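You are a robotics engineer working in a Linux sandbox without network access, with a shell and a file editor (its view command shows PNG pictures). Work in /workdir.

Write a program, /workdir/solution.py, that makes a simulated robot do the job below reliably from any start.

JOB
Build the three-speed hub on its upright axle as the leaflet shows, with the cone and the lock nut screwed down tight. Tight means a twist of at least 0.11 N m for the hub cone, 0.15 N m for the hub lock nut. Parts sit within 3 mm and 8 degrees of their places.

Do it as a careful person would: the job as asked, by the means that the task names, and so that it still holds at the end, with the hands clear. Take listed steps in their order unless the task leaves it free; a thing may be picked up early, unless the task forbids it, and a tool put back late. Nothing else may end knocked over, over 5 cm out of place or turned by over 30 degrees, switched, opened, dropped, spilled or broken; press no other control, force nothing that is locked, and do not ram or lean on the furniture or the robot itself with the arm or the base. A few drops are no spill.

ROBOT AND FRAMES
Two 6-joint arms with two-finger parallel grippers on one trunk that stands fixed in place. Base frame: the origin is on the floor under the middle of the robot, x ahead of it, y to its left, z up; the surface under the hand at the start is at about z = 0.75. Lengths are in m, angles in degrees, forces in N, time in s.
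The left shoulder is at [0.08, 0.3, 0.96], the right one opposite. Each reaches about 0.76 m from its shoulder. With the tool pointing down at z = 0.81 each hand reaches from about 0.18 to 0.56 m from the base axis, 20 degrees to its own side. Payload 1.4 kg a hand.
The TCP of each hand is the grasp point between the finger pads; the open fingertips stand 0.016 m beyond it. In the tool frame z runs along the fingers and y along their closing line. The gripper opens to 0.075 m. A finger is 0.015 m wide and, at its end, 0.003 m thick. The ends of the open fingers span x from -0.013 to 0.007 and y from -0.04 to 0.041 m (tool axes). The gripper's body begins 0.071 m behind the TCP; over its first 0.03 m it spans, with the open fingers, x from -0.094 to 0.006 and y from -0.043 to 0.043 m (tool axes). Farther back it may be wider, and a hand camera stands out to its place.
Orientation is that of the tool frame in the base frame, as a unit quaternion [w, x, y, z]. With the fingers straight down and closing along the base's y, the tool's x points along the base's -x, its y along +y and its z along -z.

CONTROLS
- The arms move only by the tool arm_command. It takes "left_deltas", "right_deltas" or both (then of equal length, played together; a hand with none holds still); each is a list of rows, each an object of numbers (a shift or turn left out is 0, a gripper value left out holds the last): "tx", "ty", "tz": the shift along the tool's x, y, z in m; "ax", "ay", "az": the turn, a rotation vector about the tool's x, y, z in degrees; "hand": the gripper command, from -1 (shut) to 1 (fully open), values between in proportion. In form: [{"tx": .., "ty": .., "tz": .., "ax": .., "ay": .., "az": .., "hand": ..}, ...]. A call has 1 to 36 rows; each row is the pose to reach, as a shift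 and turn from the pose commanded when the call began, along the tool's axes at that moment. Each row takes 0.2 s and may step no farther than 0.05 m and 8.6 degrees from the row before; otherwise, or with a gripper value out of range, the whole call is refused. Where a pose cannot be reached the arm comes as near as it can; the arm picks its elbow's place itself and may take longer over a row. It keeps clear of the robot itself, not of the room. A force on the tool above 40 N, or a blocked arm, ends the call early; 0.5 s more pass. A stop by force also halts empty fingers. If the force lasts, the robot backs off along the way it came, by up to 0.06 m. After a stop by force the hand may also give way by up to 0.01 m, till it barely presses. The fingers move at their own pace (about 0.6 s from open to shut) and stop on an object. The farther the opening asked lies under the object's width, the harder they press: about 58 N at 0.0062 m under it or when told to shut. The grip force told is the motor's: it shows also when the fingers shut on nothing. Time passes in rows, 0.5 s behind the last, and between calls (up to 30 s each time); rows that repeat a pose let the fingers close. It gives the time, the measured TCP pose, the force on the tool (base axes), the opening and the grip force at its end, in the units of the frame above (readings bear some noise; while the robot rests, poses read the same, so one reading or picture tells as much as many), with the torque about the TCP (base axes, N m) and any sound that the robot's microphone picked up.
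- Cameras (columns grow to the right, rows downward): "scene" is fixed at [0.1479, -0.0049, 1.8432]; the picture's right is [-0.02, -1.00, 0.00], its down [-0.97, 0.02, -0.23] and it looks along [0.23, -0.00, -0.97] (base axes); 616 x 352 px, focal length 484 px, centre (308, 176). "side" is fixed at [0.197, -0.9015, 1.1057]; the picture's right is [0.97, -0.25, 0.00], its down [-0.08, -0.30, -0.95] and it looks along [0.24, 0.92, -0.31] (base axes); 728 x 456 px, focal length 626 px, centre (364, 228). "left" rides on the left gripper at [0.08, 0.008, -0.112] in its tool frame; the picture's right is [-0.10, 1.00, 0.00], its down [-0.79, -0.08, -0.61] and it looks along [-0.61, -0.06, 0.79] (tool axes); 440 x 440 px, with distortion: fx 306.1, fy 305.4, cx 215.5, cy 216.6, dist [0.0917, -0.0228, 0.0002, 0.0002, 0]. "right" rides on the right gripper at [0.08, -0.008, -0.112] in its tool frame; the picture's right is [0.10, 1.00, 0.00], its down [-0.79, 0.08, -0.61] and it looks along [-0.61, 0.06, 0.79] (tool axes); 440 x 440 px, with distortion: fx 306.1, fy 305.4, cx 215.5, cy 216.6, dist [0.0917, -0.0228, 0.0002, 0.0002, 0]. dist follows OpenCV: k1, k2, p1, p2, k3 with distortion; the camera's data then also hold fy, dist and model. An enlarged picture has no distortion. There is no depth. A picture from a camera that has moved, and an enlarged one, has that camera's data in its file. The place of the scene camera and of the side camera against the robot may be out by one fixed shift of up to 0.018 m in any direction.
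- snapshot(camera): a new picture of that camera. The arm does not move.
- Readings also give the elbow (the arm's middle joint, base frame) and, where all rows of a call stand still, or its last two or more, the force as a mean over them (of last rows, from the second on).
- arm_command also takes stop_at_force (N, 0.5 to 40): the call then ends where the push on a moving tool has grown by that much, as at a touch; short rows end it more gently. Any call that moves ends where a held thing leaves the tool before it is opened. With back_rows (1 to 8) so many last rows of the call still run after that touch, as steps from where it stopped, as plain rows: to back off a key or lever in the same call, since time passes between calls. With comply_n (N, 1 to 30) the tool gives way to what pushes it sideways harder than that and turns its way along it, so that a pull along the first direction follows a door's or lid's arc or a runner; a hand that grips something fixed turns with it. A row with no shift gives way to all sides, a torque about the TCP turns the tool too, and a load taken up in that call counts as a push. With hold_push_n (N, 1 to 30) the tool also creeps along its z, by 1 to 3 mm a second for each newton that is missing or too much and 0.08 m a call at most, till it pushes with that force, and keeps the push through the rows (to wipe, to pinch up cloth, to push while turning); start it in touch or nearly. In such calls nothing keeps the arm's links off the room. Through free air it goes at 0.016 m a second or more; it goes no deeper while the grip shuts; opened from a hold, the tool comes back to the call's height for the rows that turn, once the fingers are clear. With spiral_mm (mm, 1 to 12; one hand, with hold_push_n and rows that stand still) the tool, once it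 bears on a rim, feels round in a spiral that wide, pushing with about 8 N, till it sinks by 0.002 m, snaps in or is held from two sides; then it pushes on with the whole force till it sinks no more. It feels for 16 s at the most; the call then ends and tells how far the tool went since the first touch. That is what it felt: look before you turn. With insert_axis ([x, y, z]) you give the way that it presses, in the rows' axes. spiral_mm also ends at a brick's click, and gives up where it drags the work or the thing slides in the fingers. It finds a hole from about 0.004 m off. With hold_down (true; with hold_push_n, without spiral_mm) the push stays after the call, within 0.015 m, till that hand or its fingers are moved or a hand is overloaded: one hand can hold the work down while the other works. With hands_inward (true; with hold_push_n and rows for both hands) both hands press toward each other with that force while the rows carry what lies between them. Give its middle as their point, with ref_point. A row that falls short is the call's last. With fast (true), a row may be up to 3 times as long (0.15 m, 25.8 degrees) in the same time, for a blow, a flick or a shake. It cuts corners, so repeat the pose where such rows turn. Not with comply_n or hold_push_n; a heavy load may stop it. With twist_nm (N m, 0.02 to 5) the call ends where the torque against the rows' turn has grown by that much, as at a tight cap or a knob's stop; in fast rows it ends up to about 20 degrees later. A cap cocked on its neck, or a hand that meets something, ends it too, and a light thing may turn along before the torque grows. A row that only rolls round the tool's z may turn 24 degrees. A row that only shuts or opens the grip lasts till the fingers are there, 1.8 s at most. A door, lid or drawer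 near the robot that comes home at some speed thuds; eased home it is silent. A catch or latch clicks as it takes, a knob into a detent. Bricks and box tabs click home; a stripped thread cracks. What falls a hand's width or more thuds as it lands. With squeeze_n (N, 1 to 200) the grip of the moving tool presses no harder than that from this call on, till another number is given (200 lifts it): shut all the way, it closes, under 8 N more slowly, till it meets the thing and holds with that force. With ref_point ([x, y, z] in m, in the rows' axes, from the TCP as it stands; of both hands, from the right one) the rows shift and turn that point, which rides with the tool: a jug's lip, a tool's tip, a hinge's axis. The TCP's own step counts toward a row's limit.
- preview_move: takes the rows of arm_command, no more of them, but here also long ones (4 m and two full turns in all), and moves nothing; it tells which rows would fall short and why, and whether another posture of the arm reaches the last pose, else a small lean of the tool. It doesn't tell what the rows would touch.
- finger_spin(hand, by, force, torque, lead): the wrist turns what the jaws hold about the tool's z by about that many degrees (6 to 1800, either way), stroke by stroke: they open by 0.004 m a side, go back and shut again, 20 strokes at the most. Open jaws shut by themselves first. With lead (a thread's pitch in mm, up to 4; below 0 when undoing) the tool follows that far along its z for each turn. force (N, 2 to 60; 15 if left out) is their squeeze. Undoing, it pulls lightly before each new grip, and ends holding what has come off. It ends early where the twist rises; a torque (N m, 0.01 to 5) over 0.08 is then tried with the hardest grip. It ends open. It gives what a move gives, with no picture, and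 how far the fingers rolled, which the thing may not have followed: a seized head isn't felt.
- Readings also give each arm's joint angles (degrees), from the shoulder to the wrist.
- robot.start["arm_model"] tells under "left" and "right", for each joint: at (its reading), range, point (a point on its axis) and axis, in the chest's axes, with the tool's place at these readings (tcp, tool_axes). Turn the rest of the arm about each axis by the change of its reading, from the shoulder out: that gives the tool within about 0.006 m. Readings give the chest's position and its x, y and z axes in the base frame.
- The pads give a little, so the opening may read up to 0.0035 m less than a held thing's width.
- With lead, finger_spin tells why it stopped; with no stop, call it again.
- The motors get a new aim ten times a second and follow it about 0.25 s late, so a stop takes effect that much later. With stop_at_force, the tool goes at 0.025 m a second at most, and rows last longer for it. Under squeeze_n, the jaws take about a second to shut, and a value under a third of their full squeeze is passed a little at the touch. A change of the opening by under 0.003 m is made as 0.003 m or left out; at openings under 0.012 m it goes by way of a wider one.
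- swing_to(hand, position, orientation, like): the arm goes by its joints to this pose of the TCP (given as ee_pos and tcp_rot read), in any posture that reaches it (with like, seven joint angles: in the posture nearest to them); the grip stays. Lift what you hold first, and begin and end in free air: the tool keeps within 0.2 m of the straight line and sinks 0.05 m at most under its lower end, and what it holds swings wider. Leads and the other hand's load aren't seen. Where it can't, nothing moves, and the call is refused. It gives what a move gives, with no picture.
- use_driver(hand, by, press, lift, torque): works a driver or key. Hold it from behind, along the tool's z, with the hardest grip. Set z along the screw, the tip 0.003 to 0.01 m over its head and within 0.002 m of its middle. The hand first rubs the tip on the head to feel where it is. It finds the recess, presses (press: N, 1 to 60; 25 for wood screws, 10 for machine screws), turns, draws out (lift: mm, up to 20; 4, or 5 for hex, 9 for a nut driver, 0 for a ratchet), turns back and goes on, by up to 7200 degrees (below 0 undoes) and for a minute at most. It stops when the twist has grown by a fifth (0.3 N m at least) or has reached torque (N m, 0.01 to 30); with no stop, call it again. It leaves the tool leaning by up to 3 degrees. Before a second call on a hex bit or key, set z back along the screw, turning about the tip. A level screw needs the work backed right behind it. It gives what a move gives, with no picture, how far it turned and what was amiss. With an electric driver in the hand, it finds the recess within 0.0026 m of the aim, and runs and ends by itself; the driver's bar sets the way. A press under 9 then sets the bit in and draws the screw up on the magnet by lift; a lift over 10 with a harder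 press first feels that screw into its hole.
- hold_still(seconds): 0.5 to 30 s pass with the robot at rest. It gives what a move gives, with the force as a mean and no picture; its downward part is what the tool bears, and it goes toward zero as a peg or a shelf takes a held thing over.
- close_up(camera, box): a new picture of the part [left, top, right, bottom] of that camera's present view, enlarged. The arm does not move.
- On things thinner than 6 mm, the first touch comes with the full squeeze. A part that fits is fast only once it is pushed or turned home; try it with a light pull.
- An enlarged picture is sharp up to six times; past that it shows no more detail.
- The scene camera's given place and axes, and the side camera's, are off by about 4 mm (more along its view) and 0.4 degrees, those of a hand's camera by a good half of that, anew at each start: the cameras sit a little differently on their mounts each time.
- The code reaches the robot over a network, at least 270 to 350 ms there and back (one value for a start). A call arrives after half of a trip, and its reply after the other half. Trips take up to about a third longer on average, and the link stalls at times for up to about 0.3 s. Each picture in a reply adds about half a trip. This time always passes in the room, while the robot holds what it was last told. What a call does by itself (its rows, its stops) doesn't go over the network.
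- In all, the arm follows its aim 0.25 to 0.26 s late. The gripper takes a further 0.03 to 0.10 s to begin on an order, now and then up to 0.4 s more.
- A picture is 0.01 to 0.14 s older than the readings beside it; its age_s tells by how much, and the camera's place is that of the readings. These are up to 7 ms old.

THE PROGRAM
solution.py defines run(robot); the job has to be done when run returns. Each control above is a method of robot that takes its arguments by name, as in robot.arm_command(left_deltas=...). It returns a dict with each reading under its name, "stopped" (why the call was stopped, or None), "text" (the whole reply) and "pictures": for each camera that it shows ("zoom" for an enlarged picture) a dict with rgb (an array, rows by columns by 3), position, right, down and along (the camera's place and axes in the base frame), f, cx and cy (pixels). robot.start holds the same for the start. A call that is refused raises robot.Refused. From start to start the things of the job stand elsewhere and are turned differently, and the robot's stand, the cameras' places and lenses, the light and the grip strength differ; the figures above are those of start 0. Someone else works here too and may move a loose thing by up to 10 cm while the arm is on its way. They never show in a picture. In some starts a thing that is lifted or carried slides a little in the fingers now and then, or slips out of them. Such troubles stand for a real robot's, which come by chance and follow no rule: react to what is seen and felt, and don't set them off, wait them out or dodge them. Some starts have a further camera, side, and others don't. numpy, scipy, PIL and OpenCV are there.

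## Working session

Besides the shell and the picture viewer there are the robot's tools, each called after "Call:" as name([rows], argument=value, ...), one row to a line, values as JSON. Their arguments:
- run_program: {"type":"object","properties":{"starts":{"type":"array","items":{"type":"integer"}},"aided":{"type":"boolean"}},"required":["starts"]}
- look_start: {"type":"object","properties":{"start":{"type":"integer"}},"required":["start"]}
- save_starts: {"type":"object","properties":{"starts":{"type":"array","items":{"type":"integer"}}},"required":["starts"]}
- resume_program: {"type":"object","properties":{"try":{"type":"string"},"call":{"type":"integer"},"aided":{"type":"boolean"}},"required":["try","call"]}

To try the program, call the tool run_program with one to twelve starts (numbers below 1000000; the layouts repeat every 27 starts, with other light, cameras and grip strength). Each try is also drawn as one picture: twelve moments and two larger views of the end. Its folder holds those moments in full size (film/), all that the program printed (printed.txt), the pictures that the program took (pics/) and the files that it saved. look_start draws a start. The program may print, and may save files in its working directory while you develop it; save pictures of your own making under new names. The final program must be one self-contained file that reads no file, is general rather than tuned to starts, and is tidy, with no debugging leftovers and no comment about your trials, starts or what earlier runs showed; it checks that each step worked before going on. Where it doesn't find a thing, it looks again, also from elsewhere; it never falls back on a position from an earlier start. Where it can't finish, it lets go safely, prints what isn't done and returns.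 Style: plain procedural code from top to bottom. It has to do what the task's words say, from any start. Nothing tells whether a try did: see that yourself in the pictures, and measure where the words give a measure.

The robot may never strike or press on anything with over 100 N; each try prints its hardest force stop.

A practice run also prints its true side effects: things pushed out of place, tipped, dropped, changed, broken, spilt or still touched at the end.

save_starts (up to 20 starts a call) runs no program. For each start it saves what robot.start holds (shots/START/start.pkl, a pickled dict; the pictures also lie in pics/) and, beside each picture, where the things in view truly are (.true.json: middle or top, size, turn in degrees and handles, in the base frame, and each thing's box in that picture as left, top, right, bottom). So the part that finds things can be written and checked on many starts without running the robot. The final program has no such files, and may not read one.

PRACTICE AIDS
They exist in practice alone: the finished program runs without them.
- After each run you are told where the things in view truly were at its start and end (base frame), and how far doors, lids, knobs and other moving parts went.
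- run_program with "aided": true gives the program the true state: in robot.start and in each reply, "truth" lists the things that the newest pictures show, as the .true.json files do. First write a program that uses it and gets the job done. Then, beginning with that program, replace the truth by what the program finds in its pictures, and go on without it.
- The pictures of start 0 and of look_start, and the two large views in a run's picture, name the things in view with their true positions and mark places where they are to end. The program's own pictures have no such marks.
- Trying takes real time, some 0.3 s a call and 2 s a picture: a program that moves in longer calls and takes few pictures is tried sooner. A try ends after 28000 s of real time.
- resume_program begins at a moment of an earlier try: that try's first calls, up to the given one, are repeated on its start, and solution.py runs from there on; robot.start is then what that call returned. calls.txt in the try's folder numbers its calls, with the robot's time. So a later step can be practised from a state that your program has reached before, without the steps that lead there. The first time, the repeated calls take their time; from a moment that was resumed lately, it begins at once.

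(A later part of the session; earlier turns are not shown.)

```bash
cd /workdir && ls && cat x20.py && wc -l solution.py src/*.py
```

```text
chk.py
dev.py
e1.py
e2.py
e3.py
e4.py
e5.py
e6.py
e7.py
ed.py
fin.py
final.py
lay.py
lg.sh
lib0.py
log.txt
m.png
m2.png
mk.sh
mont.py
p1.py
p2.py
pics
runs
sh.sh
shapes0.py
shots
sm.sh
solution.py
src
src_025
src_027
src_030
src_032
src_034
src_040
src_041
src_045
src_052
src_053
src_060
src_061
st.py
start0
t1.py
t10.py
t11.py
t12.py
t13.py
t14.py
t15.py
t16.py
t17.py
t18.py
t19.py
t2.py
t20.py
t21.py
t22.py
t23.py
t24.py
t25.py
t26.py
t27.py
t28.py
t29.py
t3.py
t30.py
t31.py
t32.py
t33.py
t34.py
t35.py
t36.py
t37.py
t4.py
t40.py
t41.py
t42.py
t43.py
t44.py
t45.py
t5.py
t50.py
t51.py
t52.py
t53.py
t54.py
t55.py
t56.py
t57.py
t58.py
t59.py
t6.py
t60.py
t61.py
t62.py
t63.py
t64.py
t65.py
t66.py
t67.py
t68.py
t69.py
t7.py
t70.py
t71.py
t72.py
t73.py
t74.py
t75.py
t76.py
t77.py
t78.py
t79.py
t8.py
t80.py
t81.py
t82.py
t83.py
t84.py
t85.py
t86.py
t87.py
t88.py
t89.py
t9.py
t90.py
t91.py
t92.py
t93.py
t94.py
t95.py
t96.py
tidy1.py
tmp
x1.py
x10.py
x11.py
x12.py
x13.py
x14.py
x15.py
x16.py
x17.py
x18.py
x19.py
x2.py
x20.py
x3.py
x4.py
x5.py
x6.py
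x7.py
x8.py
x9.py
zdev.py
final_run=run
PLANS={'A':(0,0,0),'B':(-0.9,0,0),'C':(-1.6,-3.5,4),'D':(-1.2,-3.5,0),'E':(-2.2,-5,6),'F':(1.0,3.5,-5)}
def run(robot):
    global pass_gate, build, upright
    cv2.setNumThreads(1)
    robot=Tap(robot); NOTE['robot']=robot; t0=time.time()
    rng=np.random.default_rng(int(robot.start['pictures']['left']['rgb'].sum()))
    real,real_build,real_up=pass_gate,build,upright
    todo=[k for _ in range(5) for k in rng.permutation(list(PLANS))]; OFF=[None]
    def upright(*a):
        T=real_up(*a)
        return T if OFF[0] is None or a[1]<40 else nudged(T,OFF[0])
    def build(job,kind):
        if kind is SPRING: return False
        return real_build(job,kind) or (kind is BALL_RING and real_build(job,kind))
    def pass_gate(job,arm,gate,tolerance):
        if arm.held.kind is not BALL_RING or gate>100: return real(job,arm,gate,tolerance)
        while todo and robot.t<1500:
            name=todo.pop(); shift,tilt,drag=PLANS[name]; yaw=yaw_of(arm.aim); ahead,left=toward(yaw),toward(yaw+90); t=robot.t
            OFF[0]=np.r_[shift*ahead,tilt*left]
            try: line_up(job,arm,gate+3.2+abs(tilt)*.28,tolerance if not tilt else 0.7)
            finally: OFF[0]=None
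            if tilt:
                lower(arm,gate-1,2.5,4,5); h1=held_height(arm)
                if drag: move(arm,nudged(arm.aim,np.r_[drag*ahead,0,0,0]),step=2,settle=0)
                move(arm,nudged(held_pose(arm),np.r_[0,0,-1.5,-tilt*left])@inverse(held_pose(arm))@arm.aim,settle=0)
                ok=lower(arm,gate-5,2.5,0,9)
            else: ok=lower(arm,gate-5,2.5,4,6); h1=0
            h=held_height(arm)
            try: ch=look_in_hand(job,arm)
            except Trouble:
                print('TRIAL',name,arm.side,0,ok,round(h1,1),round(h,1),'tipped'); raise
            print('TRIAL',name,arm.side,int(ok and np.abs(ch[3:5]).max()<4),ok,round(h1,1),round(h,1),round(ch[3:]@left,1),round(ch[3:]@ahead,1),round(robot.t-t))
            move(arm, raised(arm.aim, max(0, tool_now(arm)[2, 3] - arm.aim[2, 3]) + gate + 10 - held_height(arm)), step=6, settle=0)
            look_in_hand(job,arm)
        return real(job,arm,gate,tolerance)
    try:
        final_run(robot)
    except Exception: print(traceback.format_exc()[-1200:])
    print('calls',robot.n,'wall',round(time.time()-t0),'in calls',round(robot.wall),'cpu',round(time.process_time()))
  2816 solution.py
   223 src/a_geom.py
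   114 src/b_parts.py
   211 src/c_vision.py
   239 src/d_arm.py
   132 src/e_room.py
   105 src/f_survey.py
   322 src/g_search.py
   383 src/h_plan.py
   635 src/i_handle.py
   300 src/k_main.py
  5480 total
```

Call:
run_program(starts=[504,477,503,505,506,508,509,511,512,487,488,460], aided=true)

```text
start 504: the program ran to its end; ended at 2353 s after 1549 calls; force stops 0; side effects: gearhub nut on the floor; picture: runs/066_start504/film.png
truly, at the start (base frame, m): large hub ball cage middle [0.608, 0.103, 0.753], turned 44.0 degrees; sprocket driver middle [0.575, 0.323, 0.762], turned -20.0 degrees; brass ball ring middle [0.463, 0.412, 0.756], turned -146.0 degrees; red clutch spring middle [0.344, 0.193, 0.754], turned -179.0 degrees; sliding clutch middle [0.494, 0.241, 0.754], turned 46.0 degrees; planet carrier middle [0.685, 0.387, 0.764], turned 128.0 degrees; toothed gear ring middle [0.409, 0.137, 0.771], turned 145.0 degrees; pawl plate middle [0.387, 0.275, 0.759], turned -159.0 degrees; hub shell middle [0.433, -0.222, 0.792], turned 77.0 degrees; small hub ball cage middle [0.525, -0.029, 0.753], turned 9.0 degrees; green axle spacer middle [0.599, -0.21, 0.754], turned 161.0 degrees; planet gear middle [0.618, 0.253, 0.756], turned -144.0 degrees; planet gear middle [0.448, 0.077, 0.756], turned 84.0 degrees; blue pawl middle [0.563, -0.051, 0.755], turned -60.0 degrees; hub cone middle [0.526, 0.167, 0.755], turned -84.0 degrees; hub lock nut middle [0.54, 0.085, 0.754], turned 162.0 degrees
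truly, at the end (base frame, m): large hub ball cage middle [0.495, 0.095, 0.782], turned 69.0 degrees; sprocket driver middle [0.495, 0.095, 0.793], turned -31.0 degrees; brass ball ring middle [0.494, 0.095, 0.795], turned 175.0 degrees; red clutch spring middle [0.344, 0.193, 0.754], turned -179.0 degrees; sliding clutch middle [0.494, 0.241, 0.754], turned 46.0 degrees; planet carrier middle [0.685, 0.387, 0.764], turned 128.0 degrees; toothed gear ring middle [0.409, 0.137, 0.771], turned 145.0 degrees; pawl plate middle [0.387, 0.275, 0.759], turned -159.0 degrees; hub shell middle [0.433, -0.222, 0.792], turned 77.0 degrees; small hub ball cage middle [0.525, -0.029, 0.753], turned 9.0 degrees; green axle spacer middle [0.599, -0.21, 0.754], turned 161.0 degrees; planet gear middle [0.618, 0.253, 0.756], turned -144.0 degrees; planet gear middle [0.448, 0.077, 0.756], turned 84.0 degrees; planet gear middle [0.38, 0.492, 0.756], turned 134.0 degrees; blue pawl middle [0.563, -0.051, 0.755], turned -60.0 degrees; blue pawl middle [0.435, -0.06, 0.755], turned -65.0 degrees

start 477: the program ran to its end; ended at 1912 s after 1228 calls; force stops 0; side effects: none; picture: runs/066_start477/film.png
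truly, at the start (base frame, m): large hub ball cage middle [0.608, 0.103, 0.753], turned 44.0 degrees; sprocket driver middle [0.575, 0.323, 0.762], turned -20.0 degrees; brass ball ring middle [0.463, 0.412, 0.756], turned -146.0 degrees; red clutch spring middle [0.344, 0.193, 0.754], turned -179.0 degrees; sliding clutch middle [0.494, 0.241, 0.754], turned 46.0 degrees; planet carrier middle [0.685, 0.387, 0.764], turned 128.0 degrees; toothed gear ring middle [0.409, 0.137, 0.771], turned 145.0 degrees; pawl plate middle [0.387, 0.275, 0.759], turned -159.0 degrees; hub shell middle [0.433, -0.222, 0.792], turned 77.0 degrees; small hub ball cage middle [0.525, -0.029, 0.753], turned 9.0 degrees; green axle spacer middle [0.599, -0.21, 0.754], turned 161.0 degrees; planet gear middle [0.618, 0.253, 0.756], turned -144.0 degrees; planet gear middle [0.448, 0.077, 0.756], turned 84.0 degrees; planet gear middle [0.38, 0.492, 0.756], turned 134.0 degrees; blue pawl middle [0.563, -0.051, 0.755], turned -60.0 degrees; blue pawl middle [0.435, -0.06, 0.755], turned -65.0 degrees
truly, at the end (base frame, m): large hub ball cage middle [0.495, 0.095, 0.782], turned 66.0 degrees; sprocket driver middle [0.495, 0.095, 0.793], turned 4.0 degrees; brass ball ring middle [0.495, 0.095, 0.795], turned 113.0 degrees; red clutch spring middle [0.344, 0.193, 0.754], turned -179.0 degrees; sliding clutch middle [0.494, 0.241, 0.754], turned 46.0 degrees; planet carrier middle [0.685, 0.387, 0.764], turned 128.0 degrees; toothed gear ring middle [0.409, 0.137, 0.771], turned 145.0 degrees; pawl plate middle [0.387, 0.275, 0.759], turned -159.0 degrees; hub shell middle [0.433, -0.222, 0.792], turned 77.0 degrees; small hub ball cage middle [0.525, -0.029, 0.753], turned 9.0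 degrees; green axle spacer middle [0.599, -0.21, 0.754], turned 161.0 degrees; planet gear middle [0.448, 0.077, 0.756], turned 84.0 degrees; planet gear middle [0.38, 0.492, 0.756], turned 134.0 degrees; blue pawl middle [0.563, -0.051, 0.755], turned -60.0 degrees; blue pawl middle [0.435, -0.06, 0.755], turned -65.0 degrees; hub cone middle [0.526, 0.167, 0.755], turned -84.0 degrees

start 503: the program ran to its end; ended at 1136 s after 847 calls; force stops 0; side effects: none; picture: runs/066_start503/film.png
truly, at the start (base frame, m): large hub ball cage middle [0.357, -0.014, 0.753], turned 100.0 degrees; sprocket driver middle [0.485, 0.12, 0.762], turned 82.0 degrees; brass ball ring middle [0.494, 0.225, 0.756], turned 113.0 degrees; red clutch spring middle [0.394, 0.197, 0.754], turned 53.0 degrees; sliding clutch middle [0.421, 0.263, 0.754], turned -8.0 degrees; planet carrier middle [0.295, 0.071, 0.764], turned -57.0 degrees; toothed gear ring middle [0.42, -0.208, 0.771], turned -92.0 degrees; pawl plate middle [0.338, -0.087, 0.759], turned 66.0 degrees; hub shell middle [0.342, -0.309, 0.792], turned 178.0 degrees; small hub ball cage middle [0.452, -0.318, 0.753], turned 57.0 degrees; green axle spacer middle [0.236, -0.042, 0.754], turned -34.0 degrees; planet gear middle [0.384, 0.406, 0.756], turned 42.0 degrees; planet gear middle [0.576, 0.011, 0.756], turned -161.0 degrees; blue pawl middle [0.635, -0.32, 0.755], turned -147.0 degrees; blue pawl middle [0.275, 0.006, 0.755], turned -135.0 degrees; hub cone middle [0.525, 0.027, 0.755], turned -161.0 degrees
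truly, at the end (base frame, m): large hub ball cage middle [0.445, -0.005, 0.782], turned 81.0 degrees; sprocket driver middle [0.445, -0.005, 0.793], turned 87.0 degrees; brass ball ring middle [0.444, -0.005, 0.795], turned 95.0 degrees; red clutch spring middle [0.394, 0.197, 0.754], turned 53.0 degrees; sliding clutch middle [0.421, 0.263, 0.754], turned -8.0 degrees; planet carrier middle [0.295, 0.071, 0.764], turned -57.0 degrees; toothed gear ring middle [0.42, -0.208, 0.771], turned -92.0 degrees; pawl plate middle [0.338, -0.087, 0.759], turned 66.0 degrees; hub shell middle [0.342, -0.309, 0.792], turned 178.0 degrees; small hub ball cage middle [0.452, -0.318, 0.753], turned 57.0 degrees; green axle spacer middle [0.236, -0.042, 0.754], turned -34.0 degrees; planet gear middle [0.568, -0.124, 0.756], turned 91.0 degrees; planet gear middle [0.384, 0.406, 0.756], turned 42.0 degrees; planet gear middle [0.576, 0.011, 0.756], turned -161.0 degrees; blue pawl middle [0.635, -0.32, 0.755], turned -147.0 degrees; blue pawl middle [0.275, 0.006, 0.755], turned -135.0 degrees

start 505: the program ran to its end; ended at 1263 s after 881 calls; force stops 0; side effects: none; picture: runs/066_start505/film.png
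truly, at the start (base frame, m): large hub ball cage middle [0.279, 0.044, 0.753], turned -15.0 degrees; sprocket driver middle [0.446, 0.224, 0.762], turned -44.0 degrees; brass ball ring middle [0.464, 0.388, 0.756], turned -19.0 degrees; red clutch spring middle [0.622, -0.049, 0.754], turned 4.0 degrees; sliding clutch middle [0.589, 0.123, 0.754], turned 92.0 degrees; planet carrier middle [0.63, 0.042, 0.764], turned 8.0 degrees; toothed gear ring middle [0.406, -0.135, 0.771], turned -180.0 degrees; pawl plate middle [0.492, -0.179, 0.759], turned 71.0 degrees; hub shell middle [0.505, -0.091, 0.793], turned -36.0 degrees; small hub ball cage middle [0.412, -0.288, 0.753], turned 151.0 degrees; green axle spacer middle [0.626, -0.215, 0.754], turned 152.0 degrees; planet gear middle [0.356, -0.175, 0.756], turned 151.0 degrees; planet gear middle [0.557, 0.052, 0.756], turned 135.0 degrees; blue pawl middle [0.315, -0.333, 0.755], turned 70.0 degrees; hub cone middle [0.551, -0.32, 0.755], turned -25.0 degrees; hub lock nut middle [0.349, 0.037, 0.754], turned -16.0 degrees
truly, at the end (base frame, m): large hub ball cage middle [0.495, -0.005, 0.782], turned -53.0 degrees; sprocket driver middle [0.495, -0.005, 0.793], turned -107.0 degrees; brass ball ring middle [0.495, -0.006, 0.795], turned -57.0 degrees; red clutch spring middle [0.622, -0.049, 0.754], turned 4.0 degrees; sliding clutch middle [0.589, 0.123, 0.754], turned 92.0 degrees; planet carrier middle [0.63, 0.042, 0.764], turned 8.0 degrees; toothed gear ring middle [0.406, -0.135, 0.771], turned -180.0 degrees; pawl plate middle [0.492, -0.179, 0.759], turned 71.0 degrees; hub shell middle [0.505, -0.091, 0.793], turned -36.0 degrees; small hub ball cage middle [0.412, -0.288, 0.753], turned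 151.0 degrees; green axle spacer middle [0.626, -0.215, 0.754], turned 152.0 degrees; planet gear middle [0.356, -0.175, 0.756], turned 151.0 degrees; planet gear middle [0.355, -0.062, 0.756], turned -125.0 degrees; planet gear middle [0.557, 0.052, 0.756], turned 135.0 degrees; blue pawl middle [0.315, -0.333, 0.755], turned 70.0 degrees; hub cone middle [0.551, -0.32, 0.755], turned -25.0 degrees

start 506: the program ran to its end; ended at 1305 s after 944 calls; force stops 0; side effects: none; picture: runs/066_start506/film.png
truly, at the start (base frame, m): large hub ball cage middle [0.342, 0.313, 0.753], turned -101.0 degrees; sprocket driver middle [0.302, -0.049, 0.762], turned 14.0 degrees; brass ball ring middle [0.442, 0.249, 0.756], turned 169.0 degrees; red clutch spring middle [0.384, -0.105, 0.754], turned -150.0 degrees; sliding clutch middle [0.391, 0.023, 0.754], turned -26.0 degrees; planet carrier middle [0.573, 0.347, 0.764], turned -72.0 degrees; toothed gear ring middle [0.283, 0.04, 0.771], turned 138.0 degrees; pawl plate middle [0.421, -0.305, 0.759], turned 48.0 degrees; hub shell middle [0.56, -0.386, 0.792], turned 118.0 degrees; small hub ball cage middle [0.463, -0.077, 0.753], turned 20.0 degrees; green axle spacer middle [0.518, -0.121, 0.754], turned 115.0 degrees; planet gear middle [0.392, 0.131, 0.756], turned 48.0 degrees; planet gear middle [0.248, 0.154, 0.756], turned -143.0 degrees; planet gear middle [0.283, 0.284, 0.756], turned 56.0 degrees; blue pawl middle [0.432, 0.167, 0.755], turned 76.0 degrees; blue pawl middle [0.467, -0.15, 0.755], turned 148.0 degrees
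truly, at the end (base frame, m): large hub ball cage middle [0.445, -0.005, 0.782], turned -121.0 degrees; sprocket driver middle [0.445, -0.005, 0.793], turned -25.0 degrees; brass ball ring middle [0.445, -0.006, 0.795], turned 151.0 degrees; red clutch spring middle [0.384, -0.105, 0.754], turned -150.0 degrees; sliding clutch middle [0.391, 0.023, 0.754], turned -26.0 degrees; planet carrier middle [0.573, 0.347, 0.764], turned -72.0 degrees; toothed gear ring middle [0.283, 0.04, 0.771], turned 138.0 degrees; pawl plate middle [0.421, -0.305, 0.759], turned 48.0 degrees; hub shell middle [0.56, -0.386, 0.792], turned 118.0 degrees; small hub ball cage middle [0.463, -0.077, 0.753], turned 20.0 degrees; green axle spacer middle [0.518, -0.121, 0.754], turned 115.0 degrees; planet gear middle [0.392, 0.131, 0.756], turned 48.0 degrees; planet gear middle [0.248, 0.154, 0.756], turned -143.0 degrees; planet gear middle [0.283, 0.284, 0.756], turned 56.0 degrees; blue pawl middle [0.432, 0.167, 0.755], turned 76.0 degrees; blue pawl middle [0.467, -0.15, 0.755], turned 148.0 degrees

start 508: the program ran to its end; ended at 1415 s after 949 calls; force stops 0; side effects: none; picture: runs/066_start508/film.png
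truly, at the start (base frame, m): large hub ball cage middle [0.43, -0.136, 0.753], turned 38.0 degrees; sprocket driver middle [0.306, 0.203, 0.762], turned 38.0 degrees; brass ball ring middle [0.458, 0.25, 0.756], turned -106.0 degrees; red clutch spring middle [0.375, -0.137, 0.754], turned 144.0 degrees; sliding clutch middle [0.505, -0.057, 0.754], turned 61.0 degrees; planet carrier middle [0.343, 0.364, 0.764], turned -44.0 degrees; toothed gear ring middle [0.54, -0.348, 0.771], turned 29.0 degrees; pawl plate middle [0.395, 0.155, 0.759], turned 165.0 degrees; hub shell middle [0.561, -0.447, 0.792], turned 52.0 degrees; small hub ball cage middle [0.519, -0.199, 0.753], turned -120.0 degrees; green axle spacer middle [0.472, -0.372, 0.754], turned 133.0 degrees; planet gear middle [0.505, -0.106, 0.756], turned 180.0 degrees; planet gear middle [0.241, 0.046, 0.756], turned -52.0 degrees; planet gear middle [0.429, 0.1, 0.756], turned -96.0 degrees; hub cone middle [0.443, -0.256, 0.755], turned 23.0 degrees; hub lock nut middle [0.274, -0.162, 0.754], turned -159.0 degrees
truly, at the end (base frame, m): large hub ball cage middle [0.445, -0.055, 0.782], turned -14.0 degrees; sprocket driver middle [0.445, -0.055, 0.793], turned 64.0 degrees; brass ball ring middle [0.445, -0.055, 0.795], turned -120.0 degrees; red clutch spring middle [0.375, -0.137, 0.754], turned 144.0 degrees; sliding clutch middle [0.349, -0.235, 0.754], turned 103.0 degrees; planet carrier middle [0.343, 0.364, 0.764], turned -44.0 degrees; toothed gear ring middle [0.54, -0.348, 0.771], turned 29.0 degrees; pawl plate middle [0.395, 0.155, 0.759], turned 165.0 degrees; hub shell middle [0.561, -0.447, 0.792], turned 52.0 degrees; small hub ball cage middle [0.519, -0.199, 0.753],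 turned -120.0 degrees; green axle spacer middle [0.472, -0.372, 0.754], turned 133.0 degrees; planet gear middle [0.505, -0.106, 0.756], turned 180.0 degrees; planet gear middle [0.241, 0.046, 0.756], turned -52.0 degrees; planet gear middle [0.429, 0.1, 0.756], turned -96.0 degrees; blue pawl middle [0.497, 0.018, 0.755], turned 139.0 degrees; hub cone middle [0.443, -0.256, 0.755], turned 23.0 degrees

start 509: the program ran to its end; ended at 1348 s after 937 calls; force stops 0; side effects: none; picture: runs/066_start509/film.png
truly, at the start (base frame, m): large hub ball cage middle [0.622, 0.083, 0.753], turned 122.0 degrees; sprocket driver middle [0.662, 0.405, 0.762], turned 2.0 degrees; brass ball ring middle [0.546, 0.45, 0.756], turned 117.0 degrees; red clutch spring middle [0.548, -0.007, 0.754], turned -47.0 degrees; sliding clutch middle [0.367, 0.234, 0.754], turned 107.0 degrees; planet carrier middle [0.386, 0.305, 0.764], turned -134.0 degrees; toothed gear ring middle [0.454, 0.207, 0.771], turned -76.0 degrees; pawl plate middle [0.399, 0.002, 0.759], turned -141.0 degrees; hub shell middle [0.527, -0.276, 0.792], turned 7.0 degrees; small hub ball cage middle [0.61, -0.077, 0.753], turned -65.0 degrees; green axle spacer middle [0.448, -0.079, 0.754], turned 22.0 degrees; planet gear middle [0.452, 0.304, 0.756], turned -30.0 degrees; planet gear middle [0.451, 0.123, 0.756], turned -116.0 degrees; hub cone middle [0.591, 0.132, 0.755], turned 108.0 degrees; hub lock nut middle [0.378, -0.179, 0.754], turned 43.0 degrees; stabiliser nut middle [0.095, -0.47, 0.754], turned 180.0 degrees
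truly, at the end (base frame, m): large hub ball cage middle [0.495, 0.095, 0.782], turned 138.0 degrees; sprocket driver middle [0.495, 0.095, 0.793], turned -30.0 degrees; brass ball ring middle [0.494, 0.095, 0.795], turned 86.0 degrees; red clutch spring middle [0.548, -0.007, 0.754], turned -47.0 degrees; sliding clutch middle [0.367, 0.234, 0.754], turned 107.0 degrees; planet carrier middle [0.386, 0.305, 0.764], turned -134.0 degrees; toothed gear ring middle [0.454, 0.207, 0.771], turned -76.0 degrees; pawl plate middle [0.399, 0.002, 0.759], turned -141.0 degrees; hub shell middle [0.527, -0.276, 0.792], turned 7.0 degrees; small hub ball cage middle [0.61, -0.077, 0.753], turned -65.0 degrees; green axle spacer middle [0.448, -0.079, 0.754], turned 22.0 degrees; blue pawl middle [0.503, 0.032, 0.755], turned 93.0 degrees; hub cone middle [0.591, 0.132, 0.755], turned 108.0 degrees; hub lock nut middle [0.378, -0.179, 0.754], turned 43.0 degrees; stabiliser nut middle [0.095, -0.47, 0.754], turned 180.0 degrees; pink stabiliser wheel middle [0.11, -0.59, 0.766], turned 180.0 degrees

start 511: the program ran to its end; ended at 1393 s after 933 calls; force stops 0; side effects: none; picture: runs/066_start511/film.png
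truly, at the start (base frame, m): large hub ball cage middle [0.359, -0.037, 0.753], turned -5.0 degrees; sprocket driver middle [0.663, 0.341, 0.762], turned 62.0 degrees; brass ball ring middle [0.464, 0.321, 0.756], turned 3.0 degrees; red clutch spring middle [0.36, 0.224, 0.754], turned 28.0 degrees; sliding clutch middle [0.491, -0.063, 0.754], turned -88.0 degrees; planet carrier middle [0.493, 0.097, 0.764], turned 178.0 degrees; toothed gear ring middle [0.511, -0.173, 0.771], turned 29.0 degrees; pawl plate middle [0.619, -0.008, 0.759], turned 54.0 degrees; hub shell middle [0.504, -0.336, 0.792], turned -54.0 degrees; small hub ball cage middle [0.576, -0.198, 0.753], turned 159.0 degrees; green axle spacer middle [0.487, 0.022, 0.754], turned 75.0 degrees; planet gear middle [0.694, 0.121, 0.756], turned -159.0 degrees; planet gear middle [0.361, 0.052, 0.756], turned -135.0 degrees; planet gear middle [0.388, 0.018, 0.756], turned -67.0 degrees; blue pawl middle [0.391, -0.201, 0.755], turned 90.0 degrees; blue pawl middle [0.397, -0.228, 0.755], turned 106.0 degrees
truly, at the end (base frame, m): large hub ball cage middle [0.545, -0.005, 0.782], turned -25.0 degrees; sprocket driver middle [0.545, -0.005, 0.793], turned 30.0 degrees; brass ball ring middle [0.545, -0.005, 0.795], turned -19.0 degrees; red clutch spring middle [0.36, 0.224, 0.754], turned 28.0 degrees; sliding clutch middle [0.491, -0.063, 0.754], turned -88.0 degrees; planet carrier middle [0.493, 0.097, 0.764], turned 178.0 degrees; toothed gear ring middle [0.511, -0.173, 0.771], turned 29.0 degrees; pawl plate middle [0.298, 0.13, 0.759], turned 51.0 degrees; hub shell middle [0.504, -0.336, 0.792], turned -54.0 degrees; small hub ball cage middle [0.576, -0.198, 0.753], turned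 159.0 degrees; green axle spacer middle [0.487, 0.022, 0.754], turned 75.0 degrees; planet gear middle [0.694, 0.121, 0.756], turned -159.0 degrees; planet gear middle [0.361, 0.052, 0.756], turned -135.0 degrees; planet gear middle [0.388, 0.018, 0.756], turned -67.0 degrees; blue pawl middle [0.391, -0.201, 0.755], turned 90.0 degrees; blue pawl middle [0.397, -0.228, 0.755], turned 106.0 degrees

start 512: the program ran to its end; ended at 1307 s after 910 calls; force stops 0; side effects: none; picture: runs/066_start512/film.png
truly, at the start (base frame, m): large hub ball cage middle [0.317, 0.11, 0.753], turned 28.0 degrees; sprocket driver middle [0.564, 0.336, 0.762], turned 45.0 degrees; brass ball ring middle [0.373, 0.208, 0.756], turned -10.0 degrees; red clutch spring middle [0.538, 0.121, 0.754], turned -157.0 degrees; sliding clutch middle [0.53, -0.082, 0.754], turned 31.0 degrees; planet carrier middle [0.409, -0.092, 0.764], turned 105.0 degrees; toothed gear ring middle [0.347, -0.183, 0.771], turned -138.0 degrees; pawl plate middle [0.44, 0.086, 0.759], turned 128.0 degrees; hub shell middle [0.552, -0.397, 0.792], turned -34.0 degrees; small hub ball cage middle [0.529, -0.169, 0.753], turned 120.0 degrees; green axle spacer middle [0.731, -0.271, 0.754], turned -27.0 degrees; planet gear middle [0.355, 0.268, 0.756], turned -51.0 degrees; planet gear middle [0.5, 0.071, 0.756], turned -22.0 degrees; blue pawl middle [0.428, -0.209, 0.755], turned 17.0 degrees; hub cone middle [0.531, -0.283, 0.755], turned 113.0 degrees; hub lock nut middle [0.428, -0.365, 0.754], turned 109.0 degrees
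truly, at the end (base frame, m): large hub ball cage middle [0.495, -0.005, 0.782], turned 53.0 degrees; sprocket driver middle [0.495, -0.005, 0.793], turned 21.0 degrees; brass ball ring middle [0.495, -0.005, 0.795], turned -12.0 degrees; red clutch spring middle [0.538, 0.121, 0.754], turned -157.0 degrees; sliding clutch middle [0.53, -0.082, 0.754], turned 31.0 degrees; planet carrier middle [0.409, -0.092, 0.764], turned 105.0 degrees; toothed gear ring middle [0.347, -0.183, 0.771], turned -138.0 degrees; pawl plate middle [0.44, 0.086, 0.759], turned 128.0 degrees; hub shell middle [0.552, -0.397, 0.792], turned -34.0 degrees; small hub ball cage middle [0.529, -0.169, 0.753], turned 120.0 degrees; green axle spacer middle [0.731, -0.271, 0.754], turned -27.0 degrees; planet gear middle [0.601, -0.14, 0.756], turned 31.0 degrees; planet gear middle [0.5, 0.071, 0.756], turned -22.0 degrees; blue pawl middle [0.296, -0.073, 0.755], turned -40.0 degrees; blue pawl middle [0.428, -0.209, 0.755], turned 17.0 degrees; hub cone middle [0.531, -0.283, 0.755], turned 113.0 degrees

start 487: the program ran to its end; ended at 1230 s after 866 calls; force stops 0; side effects: none; picture: runs/066_start487/film.png
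truly, at the start (base frame, m): large hub ball cage middle [0.229, 0.26, 0.753], turned -20.0 degrees; sprocket driver middle [0.463, 0.133, 0.762], turned 166.0 degrees; brass ball ring middle [0.33, 0.386, 0.756], turned 57.0 degrees; red clutch spring middle [0.591, 0.263, 0.754], turned 163.0 degrees; sliding clutch middle [0.502, -0.035, 0.754], turned -65.0 degrees; planet carrier middle [0.396, 0.297, 0.764], turned 58.0 degrees; toothed gear ring middle [0.294, 0.108, 0.771], turned -141.0 degrees; pawl plate middle [0.519, -0.356, 0.759], turned 11.0 degrees; hub shell middle [0.334, -0.277, 0.792], turned 92.0 degrees; small hub ball cage middle [0.451, -0.165, 0.753], turned -147.0 degrees; green axle spacer middle [0.327, -0.382, 0.754], turned -96.0 degrees; planet gear middle [0.301, -0.204, 0.756], turned 33.0 degrees; planet gear middle [0.41, -0.072, 0.756], turned 57.0 degrees; planet gear middle [0.507, 0.334, 0.756], turned 39.0 degrees; blue pawl middle [0.403, 0.023, 0.755], turned 11.0 degrees; blue pawl middle [0.515, -0.265, 0.755], turned 7.0 degrees
truly, at the end (base frame, m): large hub ball cage middle [0.445, -0.005, 0.782], turned 54.0 degrees; sprocket driver middle [0.445, -0.005, 0.793], turned 163.0 degrees; brass ball ring middle [0.446, -0.005, 0.795], turned -9.0 degrees; red clutch spring middle [0.591, 0.263, 0.754], turned 163.0 degrees; sliding clutch middle [0.502, -0.035, 0.754], turned -65.0 degrees; planet carrier middle [0.396, 0.297, 0.764], turned 58.0 degrees; toothed gear ring middle [0.294, 0.108, 0.771], turned -141.0 degrees; pawl plate middle [0.519, -0.356, 0.759], turned 11.0 degrees; hub shell middle [0.334, -0.277, 0.792], turned 92.0 degrees; small hub ball cage middle [0.451, -0.165, 0.753], turned -147.0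 degrees; green axle spacer middle [0.327, -0.382, 0.754], turned -96.0 degrees; planet gear middle [0.301, -0.204, 0.756], turned 33.0 degrees; planet gear middle [0.41, -0.072, 0.756], turned 57.0 degrees; planet gear middle [0.507, 0.334, 0.756], turned 39.0 degrees; blue pawl middle [0.403, 0.023, 0.755], turned 11.0 degrees; blue pawl middle [0.515, -0.265, 0.755], turned 7.0 degrees

start 488: the program ran to its end; ended at 1393 s after 1009 calls; force stops 0; side effects: none; picture: runs/066_start488/film.png
truly, at the start (base frame, m): large hub ball cage middle [0.449, 0.323, 0.753], turned 81.0 degrees; sprocket driver middle [0.466, 0.151, 0.762], turned 60.0 degrees; brass ball ring middle [0.311, 0.34, 0.756], turned -134.0 degrees; red clutch spring middle [0.26, 0.01, 0.754], turned -167.0 degrees; sliding clutch middle [0.495, 0.445, 0.754], turned 40.0 degrees; planet carrier middle [0.201, 0.113, 0.764], turned -23.0 degrees; toothed gear ring middle [0.379, 0.134, 0.771], turned 19.0 degrees; pawl plate middle [0.538, -0.295, 0.759], turned 126.0 degrees; hub shell middle [0.229, -0.261, 0.792], turned 158.0 degrees; small hub ball cage middle [0.276, -0.132, 0.753], turned 40.0 degrees; green axle spacer middle [0.327, 0.045, 0.754], turned 78.0 degrees; planet gear middle [0.346, 0.21, 0.756], turned -87.0 degrees; planet gear middle [0.378, 0.357, 0.756], turned -24.0 degrees; planet gear middle [0.446, 0.368, 0.756], turned -172.0 degrees; hub cone middle [0.482, -0.068, 0.755], turned -46.0 degrees; hub lock nut middle [0.35, -0.058, 0.754], turned 12.0 degrees
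truly, at the end (base frame, m): large hub ball cage middle [0.395, 0.045, 0.782], turned 70.0 degrees; sprocket driver middle [0.395, 0.045, 0.793], turned 60.0 degrees; brass ball ring middle [0.395, 0.044, 0.795], turned 115.0 degrees; red clutch spring middle [0.26, 0.01, 0.754], turned -167.0 degrees; sliding clutch middle [0.495, 0.445, 0.754], turned 40.0 degrees; planet carrier middle [0.201, 0.113, 0.764], turned -23.0 degrees; toothed gear ring middle [0.379, 0.134, 0.771], turned 19.0 degrees; pawl plate middle [0.538, -0.295, 0.759], turned 126.0 degrees; hub shell middle [0.229, -0.261, 0.792], turned 158.0 degrees; small hub ball cage middle [0.276, -0.132, 0.753], turned 40.0 degrees; green axle spacer middle [0.327, 0.045, 0.754], turned 78.0 degrees; planet gear middle [0.346, 0.21, 0.756], turned -87.0 degrees; planet gear middle [0.378, 0.357, 0.756], turned -24.0 degrees; planet gear middle [0.446, 0.368, 0.756], turned -172.0 degrees; blue pawl middle [0.318, -0.267, 0.755], turned 140.0 degrees; hub cone middle [0.482, -0.068, 0.755], turned -46.0 degrees

start 460: the program ran to its end; ended at 1158 s after 864 calls; force stops 0; side effects: none; picture: runs/066_start460/film.png
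truly, at the start (base frame, m): large hub ball cage middle [0.229, 0.26, 0.753], turned -20.0 degrees; sprocket driver middle [0.463, 0.133, 0.762], turned 166.0 degrees; brass ball ring middle [0.33, 0.386, 0.756], turned 57.0 degrees; red clutch spring middle [0.591, 0.263, 0.754], turned 163.0 degrees; sliding clutch middle [0.502, -0.035, 0.754], turned -65.0 degrees; planet carrier middle [0.396, 0.297, 0.764], turned 58.0 degrees; toothed gear ring middle [0.294, 0.108, 0.771], turned -141.0 degrees; pawl plate middle [0.519, -0.356, 0.759], turned 11.0 degrees; hub shell middle [0.334, -0.277, 0.792], turned 92.0 degrees; small hub ball cage middle [0.451, -0.165, 0.753], turned -147.0 degrees; green axle spacer middle [0.327, -0.382, 0.754], turned -96.0 degrees; planet gear middle [0.301, -0.204, 0.756], turned 33.0 degrees; planet gear middle [0.41, -0.072, 0.756], turned 57.0 degrees; planet gear middle [0.507, 0.334, 0.756], turned 39.0 degrees; blue pawl middle [0.403, 0.023, 0.755], turned 11.0 degrees; blue pawl middle [0.515, -0.265, 0.755], turned 7.0 degrees
truly, at the end (base frame, m): large hub ball cage middle [0.445, -0.005, 0.782], turned 39.0 degrees; sprocket driver middle [0.445, -0.005, 0.793], turned 163.0 degrees; brass ball ring middle [0.445, -0.005, 0.795], turned -82.0 degrees; red clutch spring middle [0.591, 0.263, 0.754], turned 163.0 degrees; sliding clutch middle [0.502, -0.035, 0.754], turned -65.0 degrees; planet carrier middle [0.396, 0.297, 0.764], turned 58.0 degrees; toothed gear ring middle [0.294, 0.108, 0.771], turned -141.0 degrees; pawl plate middle [0.519, -0.356, 0.759], turned 11.0 degrees; hub shell middle [0.334, -0.277, 0.792], turned 92.0 degrees; small hub ball cage middle [0.451, -0.165, 0.753], turned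 -147.0 degrees; green axle spacer middle [0.327, -0.382, 0.754], turned -96.0 degrees; planet gear middle [0.301, -0.204, 0.756], turned 33.0 degrees; planet gear middle [0.41, -0.072, 0.756], turned 57.0 degrees; blue pawl middle [0.403, 0.023, 0.755], turned 11.0 degrees; blue pawl middle [0.515, -0.265, 0.755], turned 7.0 degrees; hub cone middle [0.372, -0.21, 0.755], turned 89.0 degrees
```

```bash
cd /workdir && cat runs/066_*/log.txt | grep -a TRIAL | awk '{for(i=1;i<=NF;i++) if($i=="TRIAL"){n=$(i+1); c[n]++; s[n]+=$(i+3); if($NF=="tipped") t[n]++; else tt[n]+=$NF}} END{for(k in c) print k,c[k],s[k],t[k],tt[k]/c[k]}' | sort; for d in runs/066_*; do echo $d $(grep -a TRIAL $d/log.txt | sed 's/.*TRIAL //' | awk '{printf "%s%s ", $1,$3}'); done; grep -a -i "trouble\|done\|Traceback" runs/066_start504/log.txt | head -30
```

```text
A 57 18  26.0526
B 57 44 1 27.4912
C 56 55  23.5893
D 56 52 1 22.4107
E 57 57  23.0351
F 56 41  24.4464
runs/066_start460 B1 D0 A0 C1 F0 E1 F1 D0 B1 C1 A0 E1 C1 B1 F1 A1 E1 D1 B1 A1 E1 F1 C1 D1 F1 B1 E1 A1 C1 D1
runs/066_start477 D1 E1 B0 A0 F0 C1 B1 D1 F0 C1 A0 E1 F0 A0 C1 E1 B0 D1 A0 F0 D1 C1 E1 B1 A0 C1 F0 E1 B0 D1
runs/066_start487 E1 D1 C1 A0 B1 F1 C1 B1 E1 D1 A1 F1 B0 E1 D1 A1 C1 F1 C1 D1 E1 A1 F1 B1 C1 F1 B1 D1 A1 E1
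runs/066_start488 B0 E1 D1 A0 F1 C1 E1 F0 D1 C1 A0 B0 C1 B1 E1 A0 F1 D1 A0 C1 E1 F1 D1 B1 C1 F1 D1 A0 E1 B1
runs/066_start503 F1 C1 E1 A1 B1 D1 F1 A1 D1 C1 E1 B1 D1 C1 E1 A0 F1 B1 B1 D1 F1 C1 E1 A1 B1 A1 D1 E1 C1 F1
runs/066_start504 B1 C1 D1 F1 E1 A0 E1 B1 A0
runs/066_start505 A0 B1 C1 D1 F0 E1 F1 D1 B0 C1 E1 A0 D1 F1 B0 C1 E1 A0 F1 E1 C1 A1 B1 D1 F1 C1 A0 E1 B0 D1
runs/066_start506 E1 B1 C1 D1 A1 F0 A0 C1 D1 F0 B1 E1 A0 B1 F0 D1 C1 E1 A0 F0 C1 E1 B0 D1 B1 A0 F0 E1 D1 C1
runs/066_start508 B1 C1 E1 D1 A0 F1 F1 E1 B1 A0 D1 C1 F1 B1 A0 E1 C1 D1 D1 B1 F1 A0 E1 C0 E1 B0 A0 F1 C1 D1
runs/066_start509 D1 A0 E1 F1 C1 B1 E1 B0 D1 A0 C1 F1 D1 B1 A0 F1 E1 C1 D0 B1 E1 C1 F0 A0 D1 A0 B1 E1 F1 C1
runs/066_start511 C1 A0 E1 D1 B1 F1 E1 A0 F1 C1 D0 B1 F1 E1 A0 D1 C1 B1 E1 B1 D1 C1 A0 F1 D1 A1 E1 F1 C1 B1
runs/066_start512 C1 D1 B1 A1 E1 F1 C1 A1 D1 F1 E1 B0 A1 D1 B1 E1 F1 C1 A1 D1 B1 F1 E1 C1 A0 C1 D1 B1 F0 E1
Trouble: the left arm has no clear way.
Trouble: the lock nut slipped out of the fingers.
Trouble: the tipped lock nut was missed by the fingers.
Trouble: the sprocket driver is not where it lay.
Trouble: the tipped lock nut lies otherwise than thought.
Trouble: the tipped lock nut lies where no hand can stand it up.
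Trouble: the tipped lock nut was missed by the fingers.
Trouble: the fingers can't get round the tipped lock nut.
Trouble: the tipped lock nut is not where it lay.
Trouble: the tipped lock nut is not where it lay.
Trouble: the tipped lock nut was missed by the fingers.
Trouble: the tipped lock nut is not where it lay.
Trouble: the brass ball ring does not sit right in the fingers.
Trouble: the brass ball ring does not sit right in the fingers.
Trouble: the brass ball ring does not sit right in the fingers.
Trouble: the brass ball ring does not sit right in the fingers.
Not done: red spring, sliding clutch, planet carrier, planet gear, planet gear, planet gear, gear ring, pawl plate, blue pawl, blue pawl, hub shell, small ball cage, hub cone, green spacer, lock nut.
```

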